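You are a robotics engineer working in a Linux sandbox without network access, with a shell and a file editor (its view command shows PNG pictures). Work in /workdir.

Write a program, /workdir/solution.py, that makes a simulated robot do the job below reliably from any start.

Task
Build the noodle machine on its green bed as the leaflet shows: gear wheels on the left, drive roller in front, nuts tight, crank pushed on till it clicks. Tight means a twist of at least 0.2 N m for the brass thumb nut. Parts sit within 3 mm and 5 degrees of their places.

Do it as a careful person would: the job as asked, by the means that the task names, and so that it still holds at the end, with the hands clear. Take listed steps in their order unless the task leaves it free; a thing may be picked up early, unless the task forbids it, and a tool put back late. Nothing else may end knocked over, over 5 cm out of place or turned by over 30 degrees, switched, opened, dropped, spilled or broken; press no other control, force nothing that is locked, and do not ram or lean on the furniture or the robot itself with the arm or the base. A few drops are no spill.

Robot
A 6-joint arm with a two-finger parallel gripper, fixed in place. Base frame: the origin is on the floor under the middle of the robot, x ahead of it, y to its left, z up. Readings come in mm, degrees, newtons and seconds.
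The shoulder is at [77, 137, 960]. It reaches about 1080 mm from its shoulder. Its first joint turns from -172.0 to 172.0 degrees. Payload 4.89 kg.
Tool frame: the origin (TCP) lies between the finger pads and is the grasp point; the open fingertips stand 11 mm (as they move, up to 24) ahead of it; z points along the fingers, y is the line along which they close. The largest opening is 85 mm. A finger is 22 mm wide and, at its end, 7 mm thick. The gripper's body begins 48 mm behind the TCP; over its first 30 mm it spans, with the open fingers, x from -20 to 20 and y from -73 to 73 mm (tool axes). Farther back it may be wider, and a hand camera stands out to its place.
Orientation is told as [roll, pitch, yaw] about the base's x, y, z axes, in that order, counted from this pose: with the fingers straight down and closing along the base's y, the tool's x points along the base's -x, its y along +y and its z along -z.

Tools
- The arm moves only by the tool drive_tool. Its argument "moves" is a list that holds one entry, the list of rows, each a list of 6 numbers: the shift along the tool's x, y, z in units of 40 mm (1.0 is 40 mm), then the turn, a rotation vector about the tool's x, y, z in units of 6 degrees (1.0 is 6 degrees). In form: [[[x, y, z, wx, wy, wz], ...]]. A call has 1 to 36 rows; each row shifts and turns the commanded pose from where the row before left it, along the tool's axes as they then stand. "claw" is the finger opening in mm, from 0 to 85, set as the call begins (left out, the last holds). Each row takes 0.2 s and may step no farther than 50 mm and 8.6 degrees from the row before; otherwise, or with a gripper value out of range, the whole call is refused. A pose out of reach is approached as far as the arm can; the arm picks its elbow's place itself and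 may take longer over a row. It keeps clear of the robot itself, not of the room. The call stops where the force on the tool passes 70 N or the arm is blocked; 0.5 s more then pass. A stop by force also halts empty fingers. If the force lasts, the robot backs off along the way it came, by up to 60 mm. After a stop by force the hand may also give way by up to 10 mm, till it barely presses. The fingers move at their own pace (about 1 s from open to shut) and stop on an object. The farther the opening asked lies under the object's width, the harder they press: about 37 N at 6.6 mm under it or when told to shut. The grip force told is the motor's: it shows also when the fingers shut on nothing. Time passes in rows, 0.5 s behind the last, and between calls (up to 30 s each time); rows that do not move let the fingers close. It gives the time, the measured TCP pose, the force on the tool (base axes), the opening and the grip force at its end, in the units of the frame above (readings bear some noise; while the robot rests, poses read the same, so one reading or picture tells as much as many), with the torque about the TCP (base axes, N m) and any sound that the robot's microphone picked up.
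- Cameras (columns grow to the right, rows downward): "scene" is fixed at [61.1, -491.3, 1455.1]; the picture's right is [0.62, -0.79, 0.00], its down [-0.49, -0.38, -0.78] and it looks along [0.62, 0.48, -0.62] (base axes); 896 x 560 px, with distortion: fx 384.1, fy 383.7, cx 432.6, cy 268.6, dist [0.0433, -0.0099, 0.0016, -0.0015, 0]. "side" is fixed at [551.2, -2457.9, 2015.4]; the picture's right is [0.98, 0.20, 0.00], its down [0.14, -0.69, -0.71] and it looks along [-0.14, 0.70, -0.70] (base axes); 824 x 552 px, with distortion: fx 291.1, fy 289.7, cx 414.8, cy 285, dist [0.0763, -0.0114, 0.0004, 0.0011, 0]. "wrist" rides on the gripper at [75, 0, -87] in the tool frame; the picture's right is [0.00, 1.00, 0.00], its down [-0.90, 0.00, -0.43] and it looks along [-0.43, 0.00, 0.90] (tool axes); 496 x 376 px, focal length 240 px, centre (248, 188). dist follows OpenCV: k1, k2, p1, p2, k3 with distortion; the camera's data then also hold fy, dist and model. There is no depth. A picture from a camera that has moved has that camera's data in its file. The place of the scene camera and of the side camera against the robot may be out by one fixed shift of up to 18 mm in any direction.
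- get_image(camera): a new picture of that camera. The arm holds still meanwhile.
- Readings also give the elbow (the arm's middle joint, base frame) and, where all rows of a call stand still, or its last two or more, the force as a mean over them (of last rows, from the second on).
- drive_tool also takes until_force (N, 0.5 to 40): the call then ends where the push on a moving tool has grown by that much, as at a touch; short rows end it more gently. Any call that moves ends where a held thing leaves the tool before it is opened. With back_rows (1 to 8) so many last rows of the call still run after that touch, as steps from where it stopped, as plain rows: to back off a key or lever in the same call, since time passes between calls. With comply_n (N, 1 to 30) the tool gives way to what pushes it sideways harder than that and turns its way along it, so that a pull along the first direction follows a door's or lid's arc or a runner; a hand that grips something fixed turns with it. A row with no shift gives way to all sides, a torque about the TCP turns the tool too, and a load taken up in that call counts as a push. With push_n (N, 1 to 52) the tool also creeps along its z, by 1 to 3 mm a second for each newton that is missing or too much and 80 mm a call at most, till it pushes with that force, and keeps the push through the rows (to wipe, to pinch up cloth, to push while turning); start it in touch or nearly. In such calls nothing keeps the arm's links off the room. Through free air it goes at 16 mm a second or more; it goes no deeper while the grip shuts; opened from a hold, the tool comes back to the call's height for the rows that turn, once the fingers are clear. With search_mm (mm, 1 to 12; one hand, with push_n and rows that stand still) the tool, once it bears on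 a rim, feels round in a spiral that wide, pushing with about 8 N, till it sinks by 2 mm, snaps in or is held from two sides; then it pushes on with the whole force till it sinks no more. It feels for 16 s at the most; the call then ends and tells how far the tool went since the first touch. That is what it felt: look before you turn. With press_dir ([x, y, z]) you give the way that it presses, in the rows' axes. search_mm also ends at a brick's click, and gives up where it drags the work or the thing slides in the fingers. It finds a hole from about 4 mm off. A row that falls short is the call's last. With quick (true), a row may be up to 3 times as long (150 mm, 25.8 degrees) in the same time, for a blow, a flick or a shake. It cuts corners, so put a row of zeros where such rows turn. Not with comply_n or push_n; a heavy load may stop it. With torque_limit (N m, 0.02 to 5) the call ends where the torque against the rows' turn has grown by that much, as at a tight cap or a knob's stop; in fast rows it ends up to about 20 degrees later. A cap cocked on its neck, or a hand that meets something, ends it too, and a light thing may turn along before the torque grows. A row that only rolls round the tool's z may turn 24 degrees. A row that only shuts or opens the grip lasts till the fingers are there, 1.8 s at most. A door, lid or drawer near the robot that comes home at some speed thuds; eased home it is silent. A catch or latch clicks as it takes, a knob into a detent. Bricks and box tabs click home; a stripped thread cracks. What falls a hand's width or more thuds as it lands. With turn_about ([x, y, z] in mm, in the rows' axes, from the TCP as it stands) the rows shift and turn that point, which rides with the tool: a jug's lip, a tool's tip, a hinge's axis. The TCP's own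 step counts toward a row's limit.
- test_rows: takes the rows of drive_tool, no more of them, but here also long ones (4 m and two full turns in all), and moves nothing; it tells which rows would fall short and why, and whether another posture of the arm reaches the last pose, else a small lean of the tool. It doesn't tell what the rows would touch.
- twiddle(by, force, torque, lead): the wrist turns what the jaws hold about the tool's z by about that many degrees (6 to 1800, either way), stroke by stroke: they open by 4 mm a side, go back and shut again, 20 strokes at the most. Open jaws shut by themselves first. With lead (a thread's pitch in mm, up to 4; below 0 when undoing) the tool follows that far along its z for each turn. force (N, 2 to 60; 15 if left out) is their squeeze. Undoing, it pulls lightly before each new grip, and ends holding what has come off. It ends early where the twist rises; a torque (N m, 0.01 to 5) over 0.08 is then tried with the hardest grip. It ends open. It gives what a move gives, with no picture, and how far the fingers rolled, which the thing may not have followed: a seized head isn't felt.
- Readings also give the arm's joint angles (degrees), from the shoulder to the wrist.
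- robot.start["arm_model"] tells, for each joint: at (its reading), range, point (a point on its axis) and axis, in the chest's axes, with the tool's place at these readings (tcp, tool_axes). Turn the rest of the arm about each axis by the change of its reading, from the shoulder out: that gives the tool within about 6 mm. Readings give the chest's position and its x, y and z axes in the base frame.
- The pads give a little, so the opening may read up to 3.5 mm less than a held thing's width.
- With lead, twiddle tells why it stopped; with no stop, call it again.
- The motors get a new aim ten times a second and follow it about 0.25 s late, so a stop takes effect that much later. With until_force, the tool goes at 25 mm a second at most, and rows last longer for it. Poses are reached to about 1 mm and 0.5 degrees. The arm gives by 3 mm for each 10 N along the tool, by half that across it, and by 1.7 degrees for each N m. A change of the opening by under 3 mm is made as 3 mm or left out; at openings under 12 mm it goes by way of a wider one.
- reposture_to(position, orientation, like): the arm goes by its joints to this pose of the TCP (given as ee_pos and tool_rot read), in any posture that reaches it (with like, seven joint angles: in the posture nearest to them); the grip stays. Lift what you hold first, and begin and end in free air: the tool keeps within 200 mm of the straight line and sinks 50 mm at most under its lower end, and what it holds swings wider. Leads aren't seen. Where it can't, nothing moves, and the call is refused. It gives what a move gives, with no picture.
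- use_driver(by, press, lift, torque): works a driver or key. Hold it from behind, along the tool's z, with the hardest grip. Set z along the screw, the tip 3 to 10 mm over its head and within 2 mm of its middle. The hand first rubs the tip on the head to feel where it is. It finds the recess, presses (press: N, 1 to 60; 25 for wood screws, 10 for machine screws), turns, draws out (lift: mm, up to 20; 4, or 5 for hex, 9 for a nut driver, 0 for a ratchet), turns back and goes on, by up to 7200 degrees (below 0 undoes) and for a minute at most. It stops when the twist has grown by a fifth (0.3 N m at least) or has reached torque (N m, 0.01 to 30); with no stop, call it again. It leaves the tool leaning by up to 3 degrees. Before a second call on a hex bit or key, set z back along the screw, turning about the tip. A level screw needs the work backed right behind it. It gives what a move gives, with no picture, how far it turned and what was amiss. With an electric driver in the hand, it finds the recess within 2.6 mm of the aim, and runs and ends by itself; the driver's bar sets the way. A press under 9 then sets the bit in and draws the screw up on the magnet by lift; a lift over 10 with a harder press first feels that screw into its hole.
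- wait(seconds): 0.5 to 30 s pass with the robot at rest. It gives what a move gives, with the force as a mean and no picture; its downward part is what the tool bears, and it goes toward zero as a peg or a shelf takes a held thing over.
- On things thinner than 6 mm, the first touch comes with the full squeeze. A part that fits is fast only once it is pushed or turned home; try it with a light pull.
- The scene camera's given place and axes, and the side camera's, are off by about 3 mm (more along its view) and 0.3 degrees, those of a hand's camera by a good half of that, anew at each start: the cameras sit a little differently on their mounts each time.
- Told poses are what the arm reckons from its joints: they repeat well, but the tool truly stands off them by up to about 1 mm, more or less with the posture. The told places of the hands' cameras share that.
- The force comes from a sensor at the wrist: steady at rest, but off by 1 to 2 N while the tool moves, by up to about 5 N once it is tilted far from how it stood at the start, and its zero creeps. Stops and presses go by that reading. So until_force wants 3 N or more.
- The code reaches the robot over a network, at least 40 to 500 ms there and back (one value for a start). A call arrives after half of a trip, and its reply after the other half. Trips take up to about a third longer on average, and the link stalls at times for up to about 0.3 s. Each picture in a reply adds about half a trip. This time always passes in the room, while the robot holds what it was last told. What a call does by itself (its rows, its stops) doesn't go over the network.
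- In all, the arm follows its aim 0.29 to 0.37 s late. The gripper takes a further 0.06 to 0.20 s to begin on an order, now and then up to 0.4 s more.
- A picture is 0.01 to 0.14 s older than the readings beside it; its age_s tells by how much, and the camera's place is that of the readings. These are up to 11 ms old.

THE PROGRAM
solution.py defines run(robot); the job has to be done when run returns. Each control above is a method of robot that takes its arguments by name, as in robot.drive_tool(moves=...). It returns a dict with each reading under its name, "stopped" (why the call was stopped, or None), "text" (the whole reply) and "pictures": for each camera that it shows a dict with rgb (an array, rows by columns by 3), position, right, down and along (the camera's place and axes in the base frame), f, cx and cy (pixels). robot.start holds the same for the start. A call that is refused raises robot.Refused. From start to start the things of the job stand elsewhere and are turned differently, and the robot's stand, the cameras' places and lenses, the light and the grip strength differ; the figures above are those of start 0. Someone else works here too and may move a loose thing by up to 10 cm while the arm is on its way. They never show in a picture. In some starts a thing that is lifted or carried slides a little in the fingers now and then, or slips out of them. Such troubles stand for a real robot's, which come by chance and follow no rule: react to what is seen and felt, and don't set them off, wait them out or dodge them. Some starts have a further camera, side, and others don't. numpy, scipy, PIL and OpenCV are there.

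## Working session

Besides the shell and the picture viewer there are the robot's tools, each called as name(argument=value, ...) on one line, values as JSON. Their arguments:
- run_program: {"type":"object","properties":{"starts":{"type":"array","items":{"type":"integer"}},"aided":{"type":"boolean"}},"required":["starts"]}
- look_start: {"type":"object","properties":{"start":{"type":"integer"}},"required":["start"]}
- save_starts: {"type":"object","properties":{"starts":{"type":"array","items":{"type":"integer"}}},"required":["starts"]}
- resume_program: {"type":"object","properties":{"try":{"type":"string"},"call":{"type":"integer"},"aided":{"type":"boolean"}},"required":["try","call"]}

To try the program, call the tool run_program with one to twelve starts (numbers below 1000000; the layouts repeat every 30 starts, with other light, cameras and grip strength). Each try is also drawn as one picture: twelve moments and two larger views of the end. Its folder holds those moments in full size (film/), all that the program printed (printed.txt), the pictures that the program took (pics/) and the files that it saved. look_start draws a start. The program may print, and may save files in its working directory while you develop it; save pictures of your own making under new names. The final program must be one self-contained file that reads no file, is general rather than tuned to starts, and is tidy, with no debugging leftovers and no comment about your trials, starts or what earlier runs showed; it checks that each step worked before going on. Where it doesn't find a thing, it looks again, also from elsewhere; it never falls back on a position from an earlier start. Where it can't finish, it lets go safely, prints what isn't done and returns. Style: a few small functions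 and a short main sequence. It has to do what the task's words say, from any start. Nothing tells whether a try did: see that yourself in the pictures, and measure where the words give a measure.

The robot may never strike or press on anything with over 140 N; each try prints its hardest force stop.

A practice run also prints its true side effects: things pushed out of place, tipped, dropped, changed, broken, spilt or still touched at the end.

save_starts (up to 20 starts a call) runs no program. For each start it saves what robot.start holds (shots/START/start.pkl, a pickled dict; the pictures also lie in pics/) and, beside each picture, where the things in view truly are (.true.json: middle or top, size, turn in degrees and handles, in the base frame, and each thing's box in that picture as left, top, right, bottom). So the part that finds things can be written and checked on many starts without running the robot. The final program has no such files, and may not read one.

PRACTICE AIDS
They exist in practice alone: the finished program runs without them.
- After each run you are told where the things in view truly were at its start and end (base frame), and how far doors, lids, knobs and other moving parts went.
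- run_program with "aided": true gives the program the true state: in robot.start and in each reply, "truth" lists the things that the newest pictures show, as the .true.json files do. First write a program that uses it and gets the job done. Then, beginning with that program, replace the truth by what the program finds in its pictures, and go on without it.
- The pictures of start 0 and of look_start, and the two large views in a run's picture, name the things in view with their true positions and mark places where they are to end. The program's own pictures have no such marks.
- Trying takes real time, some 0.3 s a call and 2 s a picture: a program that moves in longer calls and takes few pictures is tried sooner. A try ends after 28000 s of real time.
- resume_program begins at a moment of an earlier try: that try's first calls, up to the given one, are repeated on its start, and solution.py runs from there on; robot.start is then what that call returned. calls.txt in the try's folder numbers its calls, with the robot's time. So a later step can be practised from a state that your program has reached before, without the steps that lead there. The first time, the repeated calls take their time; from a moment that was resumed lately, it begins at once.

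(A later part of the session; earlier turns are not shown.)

```bash
cd /workdir && wc -l src/*.py && cat src/a_head.py src/b1_shape.py src/b2_parts.py
```

```text
   67 src/a_head.py
  117 src/b1_shape.py
  230 src/b2_parts.py
   99 src/c_view.py
  150 src/d_search.py
  167 src/e_arm.py
  248 src/f_bench.py
  109 src/g_jobs.py
  320 src/h_work.py
   46 src/z_main.py
 1553 total
"""Builds the noodle machine on its green bed, in the order of the leaflet.

Parts are found by fitting their edge models to pictures of the hand camera.
Lengths are in mm, angles in degrees, and poses are 4 x 4 matrices. The machine
frame stands on the middle of the bed's top: x to the right, y to the back, z up.
"""
import contextlib
import copy
import functools
import itertools

import cv2
import numpy as np
from numpy.linalg import inv, norm
from scipy.spatial import ConvexHull
from scipy.spatial.transform import Rotation

EX, EY, EZ = np.eye(3)


class Trouble(Exception):
    """A step did not work out."""


# ---------------------------------------------------------------- poses

def shift(x=0.0, y=0.0, z=0.0):
    pose = np.eye(4)
    pose[:3, 3] = x, y, z
    return pose


def turn(x=0.0, y=0.0, z=0.0):
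    pose = np.eye(4)
    pose[:3, :3] = cv2.Rodrigues(np.radians([x, y, z]))[0]
    return pose


def nudge(step):
    """The pose made of a shift (step[:3]) and a rotation vector (step[3:])."""
    return shift(*step[:3]) @ turn(*step[3:])


def between(a, b):
    """The step from pose a to pose b, in a's axes."""
    rel = inv(a) @ b
    return np.r_[rel[:3, 3], Rotation.from_matrix(rel[:3, :3]).as_rotvec(degrees=True)]


def apply(pose, points):
    return np.asarray(points, float) @ pose[:3, :3].T + pose[:3, 3]


def heading(vector):
    return np.degrees(np.arctan2(vector[1], vector[0]))


def unit(vectors):
    return vectors / np.maximum(norm(vectors, axis=-1, keepdims=True), 1e-9)


def either_way(pose):
    return [pose, pose @ turn(z=180)]


DOWN = turn(y=180)


# ---------------------------------------------------------------- shapes

def circle(centre, axis, radius, count):
    u = unit(np.cross(axis, EY if abs(axis[1]) < 0.9 else EX))
    angles = np.arange(count)[:, None] * 2 * np.pi / count
    return centre + radius * (np.cos(angles) * u + np.sin(angles) * np.cross(axis, u))


class Shape:
    """The edges that a thing shows and the convex solids that it is made of.

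    A gleaming shape is a vessel that shows by the bright rods of its rim, where their walls are seen from inside.
    """

    def __init__(self, gleaming=False):
        self.gleaming = gleaming
        self.points, self.tangents = np.zeros((0, 3)), np.zeros((0, 3))
        self.rods, self.hulls, self.cloud = [], [], np.zeros((0, 3))
        self.middle, self.radius = np.zeros(3), 0.0

    def line(self, a, b):
        a, b = np.array(a, float), np.array(b, float)
        count = max(1, int(norm(b - a) / 2.5 + 0.43))
        along = (np.arange(count)[:, None] + 1) / (count + 1)
        self.points = np.r_[self.points, a + along * (b - a)]
        self.tangents = np.r_[self.tangents, np.tile(unit(b - a), (count, 1))]

    def loop(self, corners):
        for a, b in zip(corners, np.roll(corners, -1, axis=0)):
            self.line(a, b)

    def ring(self, centre, axis, radius):
        points = circle(np.array(centre, float), axis, radius, max(20, 4 * int(radius * 0.77)))
        self.points = np.r_[self.points, points]
        self.tangents = np.r_[self.tangents, unit(np.cross(axis, points - centre))]

    def solid(self, corners):
        hull = ConvexHull(corners)
        self.hulls.append(np.unique(hull.equations.round(4), axis=0))
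        pairs = {tuple(sorted(pair)) for face in hull.simplices for pair in itertools.combinations(face, 2)}
        cloud = np.vstack([np.linspace(a, b, int(norm(b - a) / 5) + 2) for a, b in hull.points[list(pairs)]])
        self.cloud = np.r_[self.cloud, cloud[np.unique((cloud / 3).round(), axis=0, return_index=True)[1]]]
        self.middle = (self.cloud.min(axis=0) + self.cloud.max(axis=0)) / 2
        self.radius = norm(self.cloud - self.middle, axis=1).max()

    def prism(self, lower, upper, edges=True):
        self.solid(np.r_[lower, upper])
        if edges:
            self.loop(lower)
            self.loop(upper)
            for a, b in zip(lower, upper):
                self.line(a, b)

    def box(self, xs, ys, zs, edges=True):
        self.prism(rectangle(xs, ys, zs[0]), rectangle(xs, ys, zs[1]), edges)

    def rod(self, a, b, radius, rims=(0, 1), sides=True):
        ends = np.array([a, b], float)
        axis = unit(ends[1] - ends[0])
        self.solid(np.vstack([circle(end, axis, radius, 12) for end in ends]))
        for index in rims:
            self.ring(ends[index], axis, radius)
        if sides:
            self.rods.append((*ends, radius))

    def edges(self, eye):
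        """Edge points and their directions, with the outlines of rods as seen from eye."""
        points, tangents = [self.points], [self.tangents]
        for a, b, radius in self.rods:
            axis = unit(b - a)
            across = eye - a - (eye - a) @ axis * axis
            near = radius / max(norm(across), radius)
            count = max(1, int(norm(b - a) / 2.5 + 0.43))
            middle = a + (np.arange(count)[:, None] + 1) / (count + 1) * (b - a)
            for side in () if self.gleaming and unit(across) @ unit((a + b) * (1, 1, 0)) > -0.14 else (-1, 1):
                out = near * unit(across) + side * np.sqrt(1 - near ** 2) * np.cross(axis, unit(across))
                points.append(middle + radius * out)
                tangents.append(np.tile(-side * axis, (count, 1)))
        return np.vstack(points), np.vstack(tangents)

    def hides(self, points, eye, skin=0.4):
        """Which points lie behind the shape; a negative skin makes the shape thicker."""
        hidden = np.zeros(len(points), bool)
        if not np.any(norm(np.cross(unit(points - eye), self.middle - eye), axis=1) < self.radius):
            return hidden
        for planes in self.hulls:
            start = points @ planes[:, :3].T + planes[:, 3] + skin
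            rate = (eye - points) @ planes[:, :3].T + 1e-9
            cross = -start / rate
            enter = np.where(rate < 0, cross, 0).max(axis=1).clip(min=0)
            hidden |= enter < np.where(rate > 0, cross, 1).min(axis=1).clip(max=1)
        return hidden

    def distance(self, points, limit=60.0):
        """About how near the nearest of the points comes to the shape (below 0: inside)."""
        near = np.all((points > self.cloud.min(axis=0) - limit) & (points < self.cloud.max(axis=0) + limit), axis=1)
        return min((points[near] @ planes[:, :3].T + planes[:, 3]).max(axis=1).min(initial=limit)
                   for planes in self.hulls)


def gap(thing, other, limit=25.0):
    """About how far two placed shapes are apart, up to limit."""
    (a, a_pose), (b, b_pose) = thing, other
    rel = inv(a_pose) @ b_pose
    if norm(apply(rel, b.middle) - a.middle) > a.radius + b.radius + limit:
        return limit
    return min(a.distance(apply(rel, b.cloud), limit), b.distance(apply(inv(rel), a.cloud), limit))


def rectangle(xs, ys, z):
    return np.array([(xs[0], ys[0], z), (xs[1], ys[0], z), (xs[1], ys[1], z), (xs[0], ys[1], z)], float)


def span(half, middle=0.0):
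    return middle - half, middle + half


# ---------------------------------------------------------------- the kit

TABLE = 740.0
POST_X, POST_Y, POST_TOP = 66.0, 46.0, 123.0
CORNERS = list(itertools.product((-1, 1), repeat=2))
SHEET = shift(z=5.8) @ turn(x=60)


def bed_shape():
    shape = Shape()
    shape.box(span(99.9), span(81.9), (-12, -2))
    for i, j in CORNERS:
        x, y = i * POST_X, j * POST_Y
        shape.rod((x, y, 0), (x, y, POST_TOP - 1.5), 3.75, rims=())
        shape.ring((x, y, POST_TOP - 0.2), EZ, 3.0)
        shape.ring((i * 89, j * 70, 3.4), EZ, 5.25)
    for y in span(73.9):
        shape.box(span(39), span(2.5, y), (-2, 7), edges=False)
    return shape


def leaflet_shape():
    """The leaning sheet with its frame and its dark last panel, and the stand behind it."""
    shape = Shape()
    shape.loop(apply(SHEET, rectangle((67.4, 150.8), (11, 79.2), 0)))
    for x in span(202):
        shape.line(*apply(SHEET, [(x, 0, 0), (x, 150, 0)]))
    shape.solid(apply(SHEET, np.r_[rectangle(span(211), (-6, 302), 0), rectangle(span(211), (-6, 302), -6)]))
    shape.solid(np.r_[rectangle(span(211), (10, 170), 0), rectangle(span(130), (130, 170), 200)])
    return shape


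def rack_shape():
    shape, slots = Shape(), [y for _, y, _ in RACK_SLOTS]
    shape.box(span(73.3), span(127.8), (0, 6), edges=False)
    for side in (-1, 1):
        shape.box(span(7.3, side * 66), span(127.8), (6, 43.6), edges=False)
        for x, (a, b) in itertools.product(span(7.3, side * 66), zip(slots, slots[1:])):
            shape.line((x, a + 8, 43.6), (x, b - 8, 43.6))
        for y in span(127.8):
            shape.line((side * 59, y, 43.6), (side * 73, y, 43.6))
    return shape


def slotted_shape(height, slots):
    """A cheek or bearing block; slots lists the middle and half width of each slot."""
    shape, floor = Shape(), height - 11
    shape.box(span(59.8), span(9.85), (0, floor), edges=False)
    shape.loop(rectangle(span(59.8), span(9.85), 0))
    xs = [-59.8] + [x for middle, half in slots for x in span(half, middle)] + [59.8]
    for a, b in zip(xs[::2], xs[1::2]):
        shape.box((a, b), span(9.85), (floor - 1, height), edges=False)
    for y in span(9.85):
        profile = [(x, y, z) for x, zs in zip(xs, itertools.cycle([(floor, height), (height, floor)])) for z in zs]
        profile[0], profile[-1] = (-59.8, y, 0), (59.8, y, 0)
        for a, b in zip(profile, profile[1:]):
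            shape.line(a, b)
    for side in (-1, 1):
        shape.line((side * 59.8, -9.85, height), (side * 59.8, 9.85, height))
        for z in (0, height):
            shape.ring((side * POST_Y, 0, z), EZ, 4.55)
    return shape


def bar_shape():
    shape = Shape()
    shape.box(span(59.8), span(9.85), (0, 13.7))
    shape.rod((0, 0, 14), (0, 0, 23), 4, rims=())
    shape.ring((0, 0, 25), EZ, 2.5)
    for x, z in itertools.product(span(POST_Y), (0, 13.7)):
        shape.ring((x, 0, z), EZ, 4.55)
    return shape


def nut_shape():
    shape = Shape()
    shape.rod((0, 0, 5.4), (0, 0, 16), 12.75)
    shape.rod((0, 0, 0), (0, 0, 5.4), 8, rims=(0,))
    for z in (0, 16):
        shape.ring((0, 0, z), EZ, 3.9)
    return shape


def pan_shape():
    shape = Shape(gleaming=True)
    shape.box(span(52), span(67.6), (0, 2), edges=False)
    for side in (-1, 1):
        x, y = side * 52.7, side * 68.2
        shape.box(span(0.6, x), span(68), (0, 20), edges=False)
        shape.box(span(52), span(0.6, y), (0, 20), edges=False)
        shape.rod((x, -60, 20.7), (x, 60, 20.7), 1.1, rims=())
        shape.rod((-45, y, 20.7), (45, y, 20.7), 1.1, rims=())
    return shape


def roller_shape(radius, shaft_end):
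    shape = Shape()
    shape.rod((-54.5, 0, 0), (54.5, 0, 0), radius)
    shape.rod((54.5, 0, 0), (shaft_end, 0, 0), 5, rims=(1,))
    shape.rod((-78.5, 0, 0), (-54.5, 0, 0), 5, rims=())
    shape.rod((-88.5, 0, 0), (-78.5, 0, 0), radius + 1.5)
    return shape


def comb_shape():
    shape = Shape()
    shape.box(span(75.8), span(2.95), (0, 10.5))
    shape.box(span(53.5), span(2), (-18.5, 1), edges=False)
    return shape


def hopper_shape():
    shape = Shape()
    foot, rim = rectangle(span(53.8), span(11.8), 0), rectangle(span(53.8), span(27.5), 39.8)
    shape.prism(foot, rim)
    shape.loop(rectangle(span(50.8), span(24.5), 39.8))
    for side in (-1, 1):
        shape.box(span(11.5, side * 65.3), span(11.9), (0, 4))
        shape.ring((side * POST_X, 0, 4), EZ, 4.45)
    return shape


def crank_shape():
    """The bore opens at the origin and runs along x; the arm points along y."""
    shape = Shape()
    shape.rod((0, 0, 0), (25.8, 0, 0), 10.8)
    shape.ring((0, 0, 0), EX, 5.1)
    shape.box((18.2, 25.8), (9, 69.5), span(5.5))
    shape.rod((32, 64.3, 0), (66, 64.3, 0), 10.5, rims=())
    shape.rod((66, 64.3, 0), (72.2, 64.3, 0), 7, rims=(1,), sides=False)
    return shape


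def fingertip(width):
    """How far the fingertips stand ahead of the TCP."""
    return 24 - 13 * (min(max(width, 0), 85) / 85) ** 2.6


@functools.lru_cache(maxsize=None)
def jaws_shape(width):
    shape, half, tip = Shape(), max(width, 0) / 2, fingertip(width)
    knuckle = -62 - 25 * (width / 85) ** 2
    sections = [(11, [(half, tip), (half + 7, tip), (half + 7, tip - 38), (half, tip - 38)]),
                (8, [(half + 7, tip - 8), (half + 13, tip - 20), (half + 13, tip - 38), (half + 7, tip - 38)]),
                (19, [(half + 1, tip - 38), (half + 14, tip - 38), (half + 32, tip - 48),
                      (64 + width / 9, knuckle + 4), (64 + width / 9, knuckle - 10), (30, -95), (6, -77)])]
    for side, (depth, corners) in itertools.product((-1, 1), sections):
        shape.solid([(x, side * y, z) for x in span(depth) for y, z in corners])
    shape.box(span(18), span(30), (-90, -48), edges=False)
    return shape


def pads_shape():
    """The clear edges of the wide open fingers, by which the camera's mount is checked."""
    shape = Shape()
    for y in span(42.55):
        shape.line((10, y, 11), (-10, y, 11))
        shape.line((-10, y, 11), (-10, y, -19))
        shape.line((9.6, y, 11), (9.6, y * 1.17, 11))
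    return shape


def wrist_shape():
    shape = Shape()
    shape.rod((0, 0, -190), (0, 0, -85), 42)
    shape.box((-57, -37), span(22), (-128, -78))
    shape.box((62, 100), span(15), (-118, -80))
    shape.box((37, 70), span(6), (-130, -100))
    return shape


class Kind:
    """A sort of part: its shape, its colour, and the ways that it can lie.

    The spots are points that show its colour. The colour is a range of log(red / green),
    log(blue / green) and log brightness, against the table's. The first of the rests is the way
    that it lies in the kit, and each of them is farther from that than the one before. After a turn about z by period it looks the same (0: any turn).
    A part that may turn freely in the machine has an axis.
    """

    def __init__(self, name, count, shape, spots, colour, rests, period=180, axis=None):
        self.name, self.count, self.shape, self.period, self.axis = name, count, shape, period, axis
        self.spots, self.colour, self.rests = np.array(spots, float), np.array(colour).T, rests


def row_of(half, z, y=0.0, x=0.0):
    return [(x + along, y, z) for along in np.linspace(-half, half, 8)]


def block_rests(height):
    return [shift(), shift(z=60) @ turn(y=90), shift(z=10) @ turn(x=90), shift(z=height) @ turn(x=180)]


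def roller_kind(name, count, radius, shaft_end, colour):
    return Kind(name, count, roller_shape(radius, shaft_end), row_of(45, 0), colour,
                [shift(z=40), shift(z=radius + 1)], 360, 0)


STEEL = [(-0.06, 0.14), (-0.14, 0.1), (-1.6, 0.8)]
BED = Kind("green bed", 1, bed_shape(), row_of(80, 0, -60) + row_of(80, 0, 60),
           [(-0.9, -0.08), (-0.5, -0.03), (-1.8, 0.1)], [shift(z=14)])
LEAFLET = Kind("leaflet", 1, leaflet_shape(), apply(SHEET, row_of(60, 0, 5, 110)),
               [(-0.1, 0.3), (-0.3, 0.1), (-1.4, 0.6)], [shift()], 360)
PAN = Kind("flour pan", 1, pan_shape(), row_of(35, 2, -30) + row_of(35, 2, 30), STEEL, [shift()])
CHEEK = Kind("side cheek", 2, slotted_shape(55, [(-31, 3.6), (-13.5, 5.5), (13.5, 5.5), (31, 3.6)]),
             row_of(52, 42), [(0.25, 1.8), (-0.3, 0.15), (-2.0, 0.3)], block_rests(55))
GROOVED = roller_kind("grooved roller", 2, 12.5, 78.5, [(0.08, 0.6), (-1.5, -0.3), (-1.8, 0.5)])
COMB = Kind("noodle comb", 2, comb_shape(), row_of(65, 9), [(-1.0, -0.06), (0.14, 1.0), (-1.8, 0.3)],
            [shift(z=37.3), shift(z=43.6), shift(z=3) @ turn(x=90)])
BLOCK = Kind("bearing block", 2, slotted_shape(40, [(-18.5, 5.5), (18.5, 5.5)]),
             row_of(36, 30), [(0.0, 0.2), (-0.4, -0.04), (-1.0, 0.7)], block_rests(40))
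SMOOTH = roller_kind("short smooth roller", 1, 17.5, 78.5, STEEL)
DRIVE = roller_kind("long drive roller", 1, 17.5, 95.5, STEEL)
BAR = Kind("top bar", 2, bar_shape(), row_of(36, 12), [(-0.1, 0.12), (-0.1, 0.14), (-3.0, -0.1)],
           block_rests(14)[:3])
NUT = Kind("brass thumb nut", 4, nut_shape(), circle(np.array([0, 0, 16]), EZ, 8.5, 8),
           [(0.0, 0.5), (-1.5, 0.0), (-1.8, 0.8)],
           [shift(), shift(z=12.5) @ turn(x=90), shift(z=16) @ turn(x=180)], 0, 2)
HOPPER = Kind("dough hopper", 1, hopper_shape(), row_of(40, 30), STEEL,
              [shift(), shift(z=11.1) @ turn(x=68.5), shift(z=40) @ turn(x=180)])
CRANK = Kind("crank", 1, crank_shape(), row_of(14, 0, 64.3, 49), [(0.15, 1.0), (-0.8, -0.05), (-2.0, 0.3)],
             [shift(z=11), shift(z=11) @ turn(x=180)], 360, 0)
RACK_SLOTS = [(COMB, -112, 37.3), (COMB, -80, 37.3), (GROOVED, -40.9, 40), (GROOVED, 4.1, 40),
              (DRIVE, 54.2, 40), (SMOOTH, 107.2, 40)]
RACK = Kind("rack", 1, rack_shape(), row_of(0, 43, 30, 66) + row_of(0, 43, -60, -66),
            [(0.05, 0.6), (-0.9, -0.1), (-1.5, 0.6)], [shift()], 360)
WRIST = wrist_shape()
KIT = [PAN, CHEEK, GROOVED, COMB, BLOCK, SMOOTH, DRIVE, BAR, NUT, HOPPER, CRANK]
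```

```bash
cd /workdir && cat src/c_view.py src/d_search.py
```

```text
# ---------------------------------------------------------------- pictures

MOUNT = shift(75.3, 0, -87) @ turn(y=-25.47) @ turn(z=90)


class View:
    """A picture of the hand camera, with the tool's pose and the things that may hide others."""

    def __init__(self, picture, correction):
        self.told = np.eye(4)
        self.told[:3, :3] = Rotation.from_matrix(
            np.transpose([picture[key] for key in ("right", "down", "along")])).as_matrix()
        self.told[:3, 3] = picture["position"]
        self.pose, self.tool = self.told @ correction, self.told @ inv(MOUNT)
        self.focal, self.centre = picture["f"], np.array([picture["cx"], picture["cy"]]) - 0.5
        self.rgb = cv2.GaussianBlur(picture["rgb"].astype(np.float32), (0, 0), 0.6)
        self.things = []

    def project(self, points):
        local = (points - self.pose[:3, 3]) @ self.pose[:3, :3]
        return local[..., :2] / np.maximum(local[..., 2:], 1.0) * self.focal + self.centre

    def inside(self, pixels, border=3):
        return np.all((pixels > border) & (pixels < np.array(self.rgb.shape[1::-1]) - 1 - border), axis=-1)

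    def sample(self, pixels):
        return cv2.remap(self.rgb, pixels.astype(np.float32), None, cv2.INTER_CUBIC,
                         borderMode=cv2.BORDER_REPLICATE)

    def shows(self, points, own=None):
        """Which points are in the picture and behind none of the known things, but for their own."""
        shown = self.inside(self.project(points))
        for shape, pose in self.things:
            if shown.any() and not (own and shape is own[0] and norm(pose[:3, 3] - own[1][:3, 3]) < 12):
                back = inv(pose)
                shown[shown] = ~shape.hides(apply(back, points[shown]), apply(back, self.pose[:3, 3]), -0.8)
        return shown

    def outline(self, shape, pose):
        """The visible edge points of a shape (own frame), their pixels and their normals."""
        eye = apply(inv(pose), self.pose[:3, 3])
        points, tangents = shape.edges(eye)
        keep = ~shape.hides(points, eye)
        keep[keep] = self.shows(apply(pose, points[keep]), (shape, pose))
        points, tangents = points[keep], tangents[keep]
        pixels = self.project(apply(pose, points))
        along = unit(self.project(apply(pose, points + 0.1 * tangents)) - pixels)
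        return points, pixels, along[:, ::-1] * (-1, 1)

    def find_edges(self, pixels, normals, reach, rising=False):
        """How far along each normal the most likely edge lies, and how clear it is (0 to 1)."""
        if not len(pixels):
            return np.zeros(0), np.zeros(0)
        steps = np.arange(-reach - 1, reach + 1.1, 0.5)
        lines = pixels[:, None] + steps[:, None] * normals[:, None]
        along = (normals[:, ::-1] * (-1, 1))[:, None]
        before, on, after = (self.sample(lines + side * along) for side in (-1.2, 0, 1.2))
        colours = (before + on + after) / 3
        crooked = ((after - before)[:, 2:-2] ** 2).mean(axis=-1) / 2.4 ** 2
        change = colours[:, 2:] - colours[:, :-2]
        slope = change.mean(axis=-1).clip(min=0) if rising else norm(change, axis=-1) / np.sqrt(3)
        left, peak, right = slope[:, :-2], slope[:, 1:-1], slope[:, 2:]
        offsets = steps[2:-2] + 0.25 * (right - left) / np.maximum(2 * peak - left - right, 1e-3)
        clear = np.where((peak >= left) & (peak > right), peak ** 2 / (peak ** 2 + 2 * crooked + 16), 0)
        merit = clear * peak ** 0.3 / (1 + (offsets / reach) ** 2)
        best = np.arange(len(pixels)), merit.argmax(axis=1)
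        return np.where(clear[best] > 0, offsets[best], 0), clear[best]


def settle(place, sigmas, reaches=(6, 4, 3, 2, 1.5, 1.5)):
    """Finds the parameters that lay edge models on the edges in pictures.

    place(parameters) yields (view, shape, pose) for every model in every picture, and sigmas
    says how far each parameter is expected from zero. Also returns the share of the visible
    edge points that found an edge, and their number.
    """
    sigmas = np.array(sigmas, float)
    values = np.zeros(len(sigmas))
    for reach in reaches:
        models = list(place(values))
        outlines = [view.outline(shape, pose) for view, shape, pose in models]
        offsets, clear = np.hstack([view.find_edges(pixels, normals, reach, shape.gleaming)
                                    for (view, shape, _), (_, pixels, normals) in zip(models, outlines)])

        def moved(trial):
            return np.concatenate([((view.project(apply(pose, points)) - pixels) * normals).sum(axis=1)
                                   for (view, _, pose), (points, pixels, normals) in zip(place(trial), outlines)])

        slopes = np.transpose([moved(values + step) * 100 for step in np.eye(len(values)) / 100])
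        change = np.zeros(len(values))
        for _ in range(6):
            weights = clear / (1 + ((offsets - slopes @ change) / (0.25 * reach)) ** 2) ** 2
            change = np.linalg.solve(slopes.T * weights @ slopes + np.diag(sigmas ** -2.0),
                                     slopes.T @ (weights * offsets) - values / sigmas ** 2)
        values = values + change
    found = clear * (np.abs(offsets - slopes @ change) < 0.8)
    return values, found.sum() / max(len(found), 1), len(found)



# ---------------------------------------------------------------- finding things

CELL, BINS = 2.5, 12
UPRIGHT, ASKEW = (8, 8, 0.5, 0.01, 0.01, 6), (8, 8, 8, 8, 8, 8)


class Thing:
    def __init__(self, kind, pose):
        self.kind, self.shape, self.pose = kind, kind.shape, pose


def table_colour(views):
    """The colour of the table's top: the most common grey in the pictures."""
    colours = np.vstack([view.rgb[:240:4, ::4].reshape(-1, 3) for view in views]).clip(min=0) + 4
    tint = np.log(colours[:, ::2] / colours[:, 1:2])
    return np.median(colours[(norm(tint, axis=1) < 0.2) & (colours[:, 1] > 70)], axis=0)


def likeness(colours, white, kind):
    """How well colours suit a kind of part, from 0 to 1."""
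    logs = np.log((colours.clip(min=0) + 4) / white)
    traits = np.stack([logs[..., 0] - logs[..., 1], logs[..., 2] - logs[..., 1], logs.mean(axis=-1)], axis=-1)
    beyond = np.maximum(kind.colour[0] - traits, traits - kind.colour[1]).clip(min=0) / (0.05, 0.05, 0.2)
    return np.exp(-(beyond ** 2).sum(axis=-1)).astype(np.float32)


class Plan:
    """A picture as it looks laid on level planes, on a square grid round a centre."""

    def __init__(self, view, centre, radius):
        self.view, self.levels = view, {}
        ticks = np.arange(-radius - 130, radius + 131, CELL)
        self.grid = np.stack(np.meshgrid(ticks + centre[0], ticks + centre[1]), axis=-1)
        self.rim = int(130 / CELL)

    def level(self, z):
        """The colours at height z, and for each direction how much they look like an edge."""
        z = 4 * round(z / 4)
        if z not in self.levels:
            pixels = self.view.project(np.dstack([self.grid, np.full(self.grid.shape[:2], z)]))
            colours = self.view.sample(pixels) * self.view.inside(pixels)[..., None]
            dx, dy = (cv2.Sobel(colours, cv2.CV_32F, *order) / 8 for order in ((1, 0), (0, 1)))
            xx, xy, yy = (dx * dx).mean(axis=2), (dx * dy).mean(axis=2), (dy * dy).mean(axis=2)
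            edges = []
            for angle in np.arange(BINS) * np.pi / BINS:
                c, s = float(np.cos(angle)), float(np.sin(angle))
                across = xx * s * s - 2 * xy * s * c + yy * c * c
                edge = across / (4 * (xx + yy) - 3 * across + 16)
                edge = (edge + cv2.dilate(edge, np.ones((3, 3)))) / 2
                edges.append(edge - 0.6 * cv2.blur(edge, (11, 11)))
            self.levels[z] = colours, edges
        return self.levels[z]

    def shifted(self, image, offset):
        x, y = np.rint(offset[:2] / CELL).astype(int).clip(-self.rim, self.rim) + self.rim
        size = len(image) - 2 * self.rim
        return image[y:y + size, x:x + size]

    def sweep(self, kind, rest, white, count):
        """The poses at which the top edges and the colour of a kind of part fit best."""
        rest = shift(z=TABLE) @ rest
        points, tangents = top_edges(kind.shape, rest)
        spots = apply(rest, kind.spots)
        suits = likeness(self.level(spots[:, 2].mean())[0], white, kind)
        period = kind.period if rest[2, 2] > 0.9 else 360
        yaws = np.arange(0, period or 1, 400 / np.ptp(points[:, :2], axis=0).max())
        best = np.zeros(self.shifted(suits, np.zeros(2)).shape, np.float32)
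        best_yaw = best.copy()
        for yaw in yaws:
            bins = np.rint((heading(tangents.T) + yaw) * BINS / 180).astype(int) % BINS
            score = sum(self.shifted(self.level(p[2])[1][k], p) for p, k in zip(apply(turn(z=yaw), points), bins))
            score *= sum(self.shifted(suits, p) for p in apply(turn(z=yaw), spots)) / len(spots) / len(points)
            best_yaw[score > best] = yaw
            best = np.maximum(best, score)
        rows, columns = np.nonzero((best == cv2.dilate(best, np.ones((7, 7)))) & (best > 0.1))
        order = np.argsort(-best[rows, columns])[:count]
        return [shift(*self.grid[r + self.rim, c + self.rim]) @ turn(z=best_yaw[r, c]) @ rest
                for r, c in zip(rows[order], columns[order])]


def top_edges(shape, rest):
    """Some sixty points of the level edges that show from anywhere above a thing at rest."""
    back = inv(rest)
    points, tangents = shape.edges(apply(back, (0.1, 0.1, 1e5)))
    tangents = tangents @ rest[:3, :3].T
    keep = np.abs(tangents[:, 2]) < 0.5
    for i, j in CORNERS:
        keep &= ~shape.hides(points, apply(back, (2e4 * i, 2e4 * j, 1e5)), 1.0)
    every = np.flatnonzero(keep)[::max(1, keep.sum() // 60)]
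    return apply(rest, points[every]), tangents[every]


def level(pose):
    """The pose at the same place with the base's axes."""
    return shift(*pose[:3, 3])


def fit(views, things, sigmas=UPRIGHT, reaches=(4, 3, 2, 1.5), frame=None):
    """The move of a group of things that fits the pictures best, and how sure that is, from 0 to 1.

    The sigmas count along and about the axes of frame, else of the base, at the first thing.
    """
    frame = level(things[0].pose) if frame is None else frame
    local = [(thing.shape, inv(frame) @ thing.pose) for thing in things]
    step, share, count = settle(
        lambda step: [(view, shape, frame @ nudge(step) @ pose) for view in views for shape, pose in local],
        sigmas, reaches)
    enough = 0.3 * len(things[0].shape.edges(1e3 * EZ)[0])
    return frame @ nudge(step) @ inv(frame), share * min(1.0, count / enough)


def locate(views, kind, guess, white, sigmas=UPRIGHT, reaches=(4, 3, 2, 1.5)):
    """How sure it is, by edges and colour, that a part lies near a guess, and its pose."""
    views = [view for view in views if view.shows(apply(guess, kind.spots)).mean() > 0.3]
    views = sorted(views, key=lambda view: norm(view.pose[:3, 3] - guess[:3, 3]))[:4]
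    if not views:
        return 0.0, guess
    move, sure = fit(views, [Thing(kind, guess)], sigmas, reaches)
    spots = apply(move @ guess, kind.spots)
    colours = np.vstack([view.sample(view.project(spots)[None])[0][view.shows(spots)] for view in views])
    return sure * min(1.0, 1.4 * likeness(colours, white, kind).sum() / max(len(colours), 1)), move @ guess


def surest(findings):
    return max(findings, key=lambda finding: finding[0], default=(0.0, None))


def around(pose, size):
    """The pose and its four level neighbours."""
    return [pose @ shift(x * size, y * size) for x, y in ((0, 0), (1, 0), (-1, 0), (0, 1), (0, -1))]


def search(views, spots, kinds, white, radius=180, lifts=()):
    """Likely places of kinds of part round the spots that the views were aimed at, the surest first.

    With lifts, the parts may lie in any of their ways, at these heights over the table.
    """
    guesses = []
    for view, spot in zip(views, spots):
        plan = Plan(view, spot, radius)
        for kind in kinds:
            for rest in [shift(z=lift) @ rest for lift in lifts for rest in kind.rests] or kind.rests[:1]:
                guesses += [(kind, guess) for guess in plan.sweep(kind, rest, white, kind.count + 2)
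                            if all(norm(between(guess, other) / (1, 1, 1, 1, 1, 2)) > 4
                                   for same, other in guesses if same is kind)]
    sigmas = ASKEW if any(lifts) else UPRIGHT
    findings = [(*locate(views, kind, guess, white, sigmas), kind) for kind, guess in guesses]
    return sorted(findings, key=lambda finding: -finding[0])
```

```bash
cd /workdir && cat src/e_arm.py src/f_bench.py
```

```text
# ---------------------------------------------------------------- the arm

JOINTS = [0, 1, 3, 4, 5, 6]
LINK = 56


class Kinematics:
    """The arm's joints, for telling ahead what is in reach and where the links go."""

    def __init__(self, start):
        model = start["arm_model"]
        self.home, self.axes = np.array(model["at"])[JOINTS], unit(np.array(model["axis"])[JOINTS])
        self.points = np.array(model["point"])[JOINTS] + start["chest position"]
        self.limits = np.array(model["range"])[JOINTS] + (5, -5)
        self.limits[2, 0], self.limits[4] = 14, (25, 155)
        self.tool = shift(*np.add(model["tcp"], start["chest position"]))
        self.tool[:3, :3] = Rotation.from_matrix(np.transpose(model["tool_axes"])).as_matrix()

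    def forward(self, joints):
        """The tool's pose, and a point and the axis of each joint."""
        pose, points, axes = np.eye(4), [], []
        for point, axis, angle in zip(self.points, self.axes, joints - self.home):
            points.append(apply(pose, point))
            axes.append(pose[:3, :3] @ axis)
            pose = pose @ shift(*point) @ turn(*axis * angle) @ shift(*-point)
        return pose @ self.tool, np.array(points), np.array(axes)

    def bearing(self, point):
        return heading(point[:2] - self.points[0, :2])

    def solve(self, pose):
        """The joint angles for a pose of the tool, or None if it is out of reach."""
        first = self.bearing(pose[:3, 3]) - 12
        joints = np.array([first, 20, 90, 110, 90, (first - heading(-pose[:3, 0]) + 180) % 360 - 180])
        for _ in range(25):
            now, points, axes = self.forward(joints)
            error = (between(now, pose).reshape(2, 3) @ now[:3, :3].T).ravel()
            if norm(error) < 0.01:
                joints[5] = (joints[5] + 180) % 360 - 180
                return joints if np.all((joints > self.limits[:, 0]) & (joints < self.limits[:, 1])) else None
            slopes = np.r_[np.radians(np.cross(axes, now[:3, 3] - points)).T, axes.T]
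            step = np.linalg.lstsq(slopes, error, rcond=None)[0]
            joints = joints + step * min(1, 25 / np.abs(step).max())
        return None

    def links(self, joints):
        """Points along the forearm and the wrist; the links are up to LINK thick round them."""
        tool, points, _ = self.forward(joints)
        chain = [*points[2:], apply(tool, (0, 0, -190))]
        return np.vstack([np.linspace(a, b, 16) for a, b in zip(chain, chain[1:])])


def waypoints(start, goal, step):
    """Poses on the straight way between two poses, each within one row's reach of the last."""
    way = between(start, goal)
    count = int(max(norm(way[:3]) / step, norm(way[3:]) / 7.5)) + 1
    return [start @ nudge(way * (index + 1) / count) for index in range(count)]


class Arm:
    """Moves the tool to poses, and keeps track of the pose that it was last told."""

    def __init__(self, robot):
        self.robot, self.kinematics = robot, Kinematics(robot.start)
        self.correction, self.bias = np.eye(4), np.zeros(3)
        self.heard, self.grasp = "", 0.0
        self.read(robot.start)
        self.aim = self.pose

    def read(self, reply):
        self.reply, self.width, self.joints = reply, reply["width"], np.array(reply["joint angles"])[JOINTS]
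        self.force = np.array(reply.get("mean force", reply["wrist_force"]), float)
        self.heard += "".join(line for line in reply["text"].splitlines() if line.startswith("heard"))
        self.pose = shift(*reply["ee_pos"] + self.bias)
        self.pose[:3, :3] = Rotation.from_euler("xyz", reply["tool_rot"], degrees=True).as_matrix() @ DOWN[:3, :3]

    def drive(self, poses, still=2, **options):
        """Goes through the poses and rests; returns why it was stopped, if it was."""
        way = [self.aim, *poses]
        rows = [between(a, b) / (40, 40, 40, 6, 6, 6) for a, b in zip(way, poses)] + [np.zeros(6)] * still
        for first in range(0, len(rows), 36):
            self.read(self.robot.drive_tool(moves=[np.array(rows[first:first + 36]).tolist()], **options))
            if self.width < 0.6 * self.grasp:
                self.aim, self.grasp = self.pose, 0.0
                raise Trouble("a part has slipped out of the fingers")
            if self.reply["stopped"]:
                self.aim = self.pose
                return self.reply["stopped"]
        self.aim = way[-1]
        return None

    def follow(self, poses, **options):
        """Goes through poses in free air, where the reading also tells how far the arm sags."""
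        stopped = self.drive(poses, **options)
        if stopped:
            raise Trouble(f"the arm was stopped: {stopped}")
        drift = between(self.aim, self.pose)
        if np.abs(drift / (1, 1, 1, 0.6, 0.6, 0.6)).max() > 1:
            self.aim = self.pose

    def move(self, goal, step=35.0, **options):
        self.follow(waypoints(self.aim, goal, step), **options)

    def align(self, goal, reach=0.0):
        """Moves to a pose as closely as the arm can, for a point that lies reach ahead of the TCP."""
        for _ in range(3):
            self.move(goal, 10)
            error = between(goal @ shift(z=reach), self.pose @ shift(z=reach))
            if np.abs(error / (0.5, 0.5, 0.8, 0.45, 0.45, 0.45)).max() < 1:
                return
            self.aim = self.aim @ nudge(0.8 * between(self.aim, self.pose))

    def touch(self, goal, force, gentle=(0.0, 0.0)):
        """Moves straight towards a pose, the first and last gentle mm slowly; tells whether a push ended that."""
        start, way = self.aim, between(self.aim, goal)
        length = max(norm(way[:3]), 0.01)
        marks = [0.0]
        while marks[-1] < length:
            slow = marks[-1] < gentle[0] or marks[-1] + 4 > length - gentle[1]
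            marks.append(min(length, marks[-1] + (1.3 if slow else 5)))
        if not self.drive([start @ nudge(way * mark / length) for mark in marks[1:]], until_force=force):
            return False
        self.aim = start @ nudge(way * np.clip(between(start, self.pose)[:3] @ way[:3] / length ** 2, 0, 1))
        return True

    def short_of(self, goal, way):
        """How far the tool is from a pose, along a way."""
        return (goal[:3, 3] - self.pose[:3, 3]) @ way

    def sink(self, goal, gentle, slack):
        """Touches on towards a pose, more firmly where it sticks; tells whether the tool came within slack."""
        way, force = unit(goal[:3, 3] - self.aim[:3, 3]), 6
        for _ in range(6):
            before = self.short_of(goal, way)
            if not self.touch(goal, force, gentle) or self.short_of(goal, way) < slack:
                return True
            debug("touched", force, before, self.short_of(goal, way), self.force)
            if force > 10 and before - self.short_of(goal, way) < 1.5:
                break
            force = min(force + 3, 12)
        return False

    def press(self, way, force, **options):
        """Pushes along a way with a force."""
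        self.drive([], still=6, push_n=force, press_dir=(way @ self.aim[:3, :3]).tolist(), **options)
        self.aim = self.pose

    def twiddle(self, **options):
        """Turns what is between the fingers; tells whether the twist rose to the torque."""
        self.read(self.robot.twiddle(**options))
        self.aim = self.pose
        debug("twiddle", self.reply["text"].split("\n")[-3:])
        return "torque asked" in str(self.reply["stopped"])

    def claw(self, width):
        self.grasp = 0.0
        self.drive([], still=1, claw=width)

    def look(self):
        view = View(self.robot.get_image(camera="wrist")["pictures"]["wrist"], self.correction)
        view.things = [(jaws_shape(round(self.width)), view.tool)]
        change = 0.5 * (view.tool[:3, 3] - self.pose[:3, 3])
        self.bias = self.bias + change
        self.aim, self.pose = shift(*change) @ self.aim, shift(*change) @ self.pose
        return view



# ---------------------------------------------------------------- the bench

SURVEY = [(230, -90), (0, -90), (-230, -90), (-260, 110), (-260, 290), (0, 150), (230, 130)]
SURE = 0.48


def hand(tool, width, load=None):
    """The placed shapes of the hand and of its load."""
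    return [(jaws_shape(round(width)), tool), (WRIST, tool)] + ([(load.shape, tool @ load.pose)] if load else [])


class Bench:
    """What stands where on the table, and how the hand gets round it."""

    def __init__(self, arm):
        self.arm, self.white = arm, None
        self.bed = self.leaflet = self.rack = None
        self.loose, self.built = [], []
        self.held, self.spots, self.last_seen = None, [], {}

    def things(self, but=()):
        return [thing for thing in (self.bed, self.leaflet, self.rack, *self.loose, *self.built)
                if thing and thing not in but]

    def room(self, pieces, but=()):
        """How near placed shapes come to the table and the things on it."""
        gaps = [apply(pose, shape.cloud)[:, 2].min() - TABLE + 4 for shape, pose in pieces]
        return min(gaps + [gap(piece, (thing.shape, thing.pose)) for piece in pieces for thing in self.things(but)])

    def clearance(self, tool, width, but=(), load=None):
        """How near the arm, the hand and its load come to things; below 0 if the pose can't be taken."""
        joints = self.arm.kinematics.solve(tool)
        if joints is None:
            return -100.0
        links = self.arm.kinematics.links(joints)
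        gaps = [links[:, 2].min() - TABLE - 60]
        gaps += [thing.shape.distance(apply(inv(thing.pose), links), 90) for thing in self.things(self.loose)]
        return min(min(gaps) - LINK, self.room(hand(tool, width, load), but))

    def crossing(self, goal, bulge):
        """Poses that lead from the hand to a goal, on a level curve that bulges to one side."""
        kinematics, start = self.arm.kinematics, self.arm.aim
        a, b, way = self.arm.joints, kinematics.solve(goal), goal[:3, 3] - start[:3, 3]
        if b is None:
            raise Trouble("a place is out of reach")
        count = int(max((norm(way[:2]) + 2 * abs(bulge)) / 34, np.abs(b - a).sum() / 12)) + 1
        poses = []
        for share in np.arange(1, count) / count:
            poses.append(kinematics.forward(a + share * (b - a))[0])
            poses[-1][:3, 3] = start[:3, 3] + share * way + bulge * np.sin(np.pi * share) * unit(np.cross(EZ, way))
            poses[-1][2, 3] = min(start[2, 3], goal[2, 3])
        return [start, *poses, goal]

    def safe_height(self, pose, width):
        """How high the tool has to be at a place to clear all things, also parts that were not seen there."""
        lowest = min(apply(place, shape.cloud)[:, 2].min() for shape, place in hand(pose, width, self.held))
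        best = -np.inf, 0
        for rise in max(0, TABLE + 66 - lowest) + np.arange(0, 300, 12):
            room = self.clearance(shift(z=rise) @ pose, width, load=self.held)
            if room > best[0] + 1:
                best = room, rise
            if room > 14:
                break
        return pose[2, 3] + best[1]

    def route(self, goal, bulge, width):
        """The least clearance on a way to a goal that goes no higher than it has to, and that way."""
        poses = self.crossing(goal, bulge)
        heights = np.array([self.safe_height(pose, width) for pose in poses])
        heights = np.minimum(np.maximum.accumulate(heights), np.maximum.accumulate(heights[::-1])[::-1])
        inner = np.r_[0, heights[1:-1], 0]
        heights = np.max([heights, np.roll(inner, 1), np.roll(inner, -1)], axis=0)
        poses = [shift(z=height - pose[2, 3]) @ pose for height, pose in zip(heights, poses)]
        return min(self.clearance(pose, width, load=self.held) for pose in poses[1:]), poses

    def travel(self, goal, **options):
        """Takes the hand over everything to a goal."""
        best = 0.0, None
        for bulge in (0, 80, -80, 160, -160):
            best = max(best, self.route(goal, bulge, options.get("claw", self.arm.width)), key=lambda route: route[0])
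            if best[0] > 10:
                break
        if best[0] < 12 or bulge: debug("travel", best[0], bulge, best[1] and np.array([p[2, 3] for p in best[1]]).round())
        if best[1] is None:
            raise Trouble("there is no free way to a place")
        corners = [self.arm.aim, *best[1], goal]
        self.arm.follow([pose for a, b in zip(corners, corners[1:]) if norm(between(a, b)) > 0.05
                         for pose in waypoints(a, b, 38)], **options)

    def viewpoint(self, target, distance, yaw=None):
        """A free pose of the tool from which the camera sees a point from above."""
        bearing = self.arm.kinematics.bearing(target)
        for lean, more, swing in itertools.product((0, 10, 20, 30, 40), (0, 40), (0, -30, 30)):
            tool = turn(z=(bearing if yaw is None else yaw) + swing) @ turn(y=-lean) @ DOWN
            tool = shift(*target - apply(tool @ MOUNT, (0, -0.12 * distance, distance + more))) @ tool
            if self.clearance(tool, 85) > 15:
                return tool
        raise Trouble("there is no free view of a place")

    def look_at(self, target, distance, yaw=None):
        self.travel(self.viewpoint(np.array(target, float), distance, yaw), claw=85)
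        return self.arm.look()

    def screened(self, views, but=()):
        """The views, told which known things may hide others in them."""
        for view in views:
            view.things[1:] = [(thing.shape, thing.pose) for thing in self.things(but)]
        return views

    def find_bed(self):
        """Looks over the table from high up, in several directions if need be."""
        for bearing in (0, -35, 35, -70, 70):
            self.travel(turn(z=bearing) @ shift(540, 0, 1200) @ DOWN, claw=85)
            view = self.arm.look()
            self.white = table_colour([view])
            for sure, pose, _ in search([view], [apply(turn(z=bearing), (620, 0, 0))], [BED], self.white, 420)[:1]:
                if sure > 0.55:
                    away = pose[:2, 1] @ pose[:2, 3] > 0
                    self.bed = Thing(BED, pose if away else pose @ turn(z=180))
                    return
        raise Trouble("the green bed is not to be seen")

    def calibrate(self):
        """Looks at the bed from several sides, to learn its pose and how the camera sits."""
        bed, pads = self.bed.pose, pads_shape()
        views = [self.look_at(apply(bed, (0, 0, 45)), 270, heading(bed[:3, 1]) + swing)
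                 for swing in (90, 30, -30, -90)]
        bare = [copy.copy(view) for view in views]
        for view in bare:
            view.things = []

        def place(values):
            for view, twin in zip(views, bare):
                view.pose = twin.pose = view.told @ nudge(values[:6])
                yield view, BED.shape, bed @ nudge(values[6:])
                yield twin, pads, view.tool

        values, share, _ = settle(place, (2, 2, 2, 0.2, 0.2, 0.2, 8, 8, 1, 0.01, 0.01, 5), (8, 6, 4, 3, 2, 1.5, 1.5))
        if share < 0.5:
            raise Trouble("the bed does not show clearly")
        self.arm.correction, self.bed.pose = nudge(values[:6]), bed @ nudge(values[6:])
        self.white = table_colour(views)
        debug("cal", values[:6], share, self.bed.pose[:3, 3], heading(self.bed.pose[:3, 1]), self.white, self.arm.bias)

    def missing(self):
        """The kinds of part of which not all are accounted for."""
        known = [thing.kind for thing in (*self.loose, *self.built, self.held) if thing]
        return [kind for kind in KIT if known.count(kind) < kind.count]

    def find_leaflet(self, views):
        guesses = [self.bed.pose @ shift(x, y, -14) for x in range(-20, 200, 12) for y in (240, 256, 272)]
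        sure, pose = surest(locate(views, LEAFLET, guess, self.white, reaches=(6, 3, 1.5)) for guess in guesses)
        debug("leaflet", sure, (inv(self.bed.pose) @ pose)[:3, 3])
        if sure > 0.3:
            self.leaflet = Thing(LEAFLET, pose)

    def find_rack(self, views, spots):
        """Finds the rack by a comb in it, and with it the rollers and combs in their slots."""
        findings = []
        for _, comb, _ in search(views, spots, [COMB], self.white)[:3]:
            for (_, y, z), yaw in itertools.product(RACK_SLOTS[:2], (0, 180)):
                pose = comb @ turn(z=yaw) @ shift(0, -y, -z)
                group = [Thing(RACK, pose), *(Thing(kind, pose @ shift(0, y, z)) for kind, y, z in RACK_SLOTS)]
                near = sorted(views, key=lambda view: norm(view.pose[:3, 3] - pose[:3, 3]))[:3]
                move, sure = fit(near, group)
                findings.append((sure, [Thing(thing.kind, move @ thing.pose) for thing in group]))
        sure, group = surest(findings)
        debug("rack", np.sort([f[0] for f in findings]))
        if sure > 0.42:
            self.rack = group[0]
            self.loose += group[1:]

    def take_stock(self, views, spots, lifts=()):
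        """Adds the missing parts that show in the views."""
        sigmas = ASKEW if any(lifts) else UPRIGHT
        for sure, pose, kind in search(self.screened(views), spots, self.missing(), self.white, lifts=lifts):
            if sure > SURE - 0.12 and kind in self.missing() and self.room([(kind.shape, pose)], [self.rack]) > -2:
                sure, pose = surest(locate(self.screened(views), kind, guess, self.white, sigmas, (2, 1.5, 1.5))
                                    for guess in around(pose, 3))
                debug("found", kind.name, sure, pose[:3, 3], heading(pose[:3, 0]), pose[:3, 2])
                if sure > SURE:
                    self.loose.append(Thing(kind, pose))
                    if lifts: snap(views[0], self.loose[-1:])

    def survey(self, distance=370, lifts=()):
        """Looks over the whole table for all that is not accounted for."""
        spots = [apply(self.bed.pose, (x, y, 0)) for x, y in SURVEY]
        views = self.screened([self.look_at(spot, distance) for spot in spots])
        if not self.leaflet:
            self.find_leaflet(views)
        if not self.rack:
            self.find_rack(views, spots)
        self.take_stock(views, spots, lifts)
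        self.spots = self.spots or [(a.pose[:2, 3] + b.pose[:2, 3]) / 2
                                    for a, b in itertools.combinations_with_replacement(self.loose, 2)]

    def look_round(self, spot):
        """Looks from two sides at a spot, for parts that have left their places or have come to lie there."""
        spot = np.r_[spot[:2], TABLE + 10]
        views = [self.look_at(spot, 340, self.arm.kinematics.bearing(spot) + swing) for swing in (-35, 35)]
        for view in views:
            self.update(view, 450)
        for lifts in ((0,), (8, 24), (50, 80, 110)):
            self.take_stock(views, [spot, spot], lifts)

    def racked(self):
        """The parts that lie in the slots of the rack."""
        slots = [(kind, self.rack.pose @ shift(0, y, z)) for kind, y, z in RACK_SLOTS] if self.rack else []
        return [thing for thing in self.loose
                if any(kind is thing.kind and norm(between(slot, thing.pose)[:3]) < 2.5 for kind, slot in slots)]

    def update(self, view, reach=330):
        """Checks the loose things that show in a view; those that have gone are forgotten."""
        racked = self.racked()
        if racked and view.shows(np.array([thing.pose[:3, 3] + 20 * EZ for thing in racked])).any():
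            move, sure = fit(self.screened([view]), [self.rack, *racked], (2, 2, .5, .01, .01, 1))
            debug("rack", sure, between(self.rack.pose, move @ self.rack.pose))
            for thing in (self.rack, *racked) if sure > 0.4 else ():
                thing.pose = move @ thing.pose
        for thing in list(self.loose):
            self.screened([view], [thing])
            near = norm(thing.pose[:3, 3] - view.pose[:3, 3]) < reach
            if near and view.shows(apply(thing.pose, thing.shape.cloud)).mean() > 0.75:
                sigmas = (0.3, 0.3, 0.2, 0.01, 0.01, 0.2) if thing in racked else (3, 3, 0.3, 0.01, 0.01, 3)
                sure, pose = locate([view], thing.kind, thing.pose, self.white, sigmas, (3, 2, 1.5))
                debug("  see", thing.kind.name, sure, between(thing.pose, pose)[[0, 1, 2, 5]])
                if sure > SURE - 0.15:
                    thing.pose = pose
                elif thing not in racked:
                    self.loose.remove(thing)
                    self.last_seen[thing.kind] = thing.pose[:3, 3]
        snap(view, self.loose)

    def free_places(self, kind, rest):
        """Poses in which a part could be left at rest: in the rack, or on the table between the kit's parts."""
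        slots = [self.rack.pose @ shift(0, y, z) for same, y, z in RACK_SLOTS if same is kind and self.rack]
        if slots:
            places = [slot for slot in slots if self.room([(kind.shape, slot)], [self.rack]) > 0]
            rails = self.rack.pose @ shift(0, -96, 47.5)
            return places + [rails @ turn(x=tilt) @ half for tilt in (45, -45, 0) for half in either_way(np.eye(4))
                             if kind is COMB]
        taken = np.vstack([apply(thing.pose, thing.shape.cloud)[:, :2] for thing in self.things()])
        spots = sorted(self.spots, key=lambda spot: -norm(taken - spot, axis=1).min())[:6]
        rest = shift(*-apply(rest, kind.shape.middle) * (1, 1, 0)) @ rest
        places = [shift(*spot, TABLE) @ turn(z=yaw) @ rest for spot in spots for yaw in range(0, 360, 45)]
        return [place for place in places if self.room([(kind.shape, shift(z=8) @ place)]) > 8]
```

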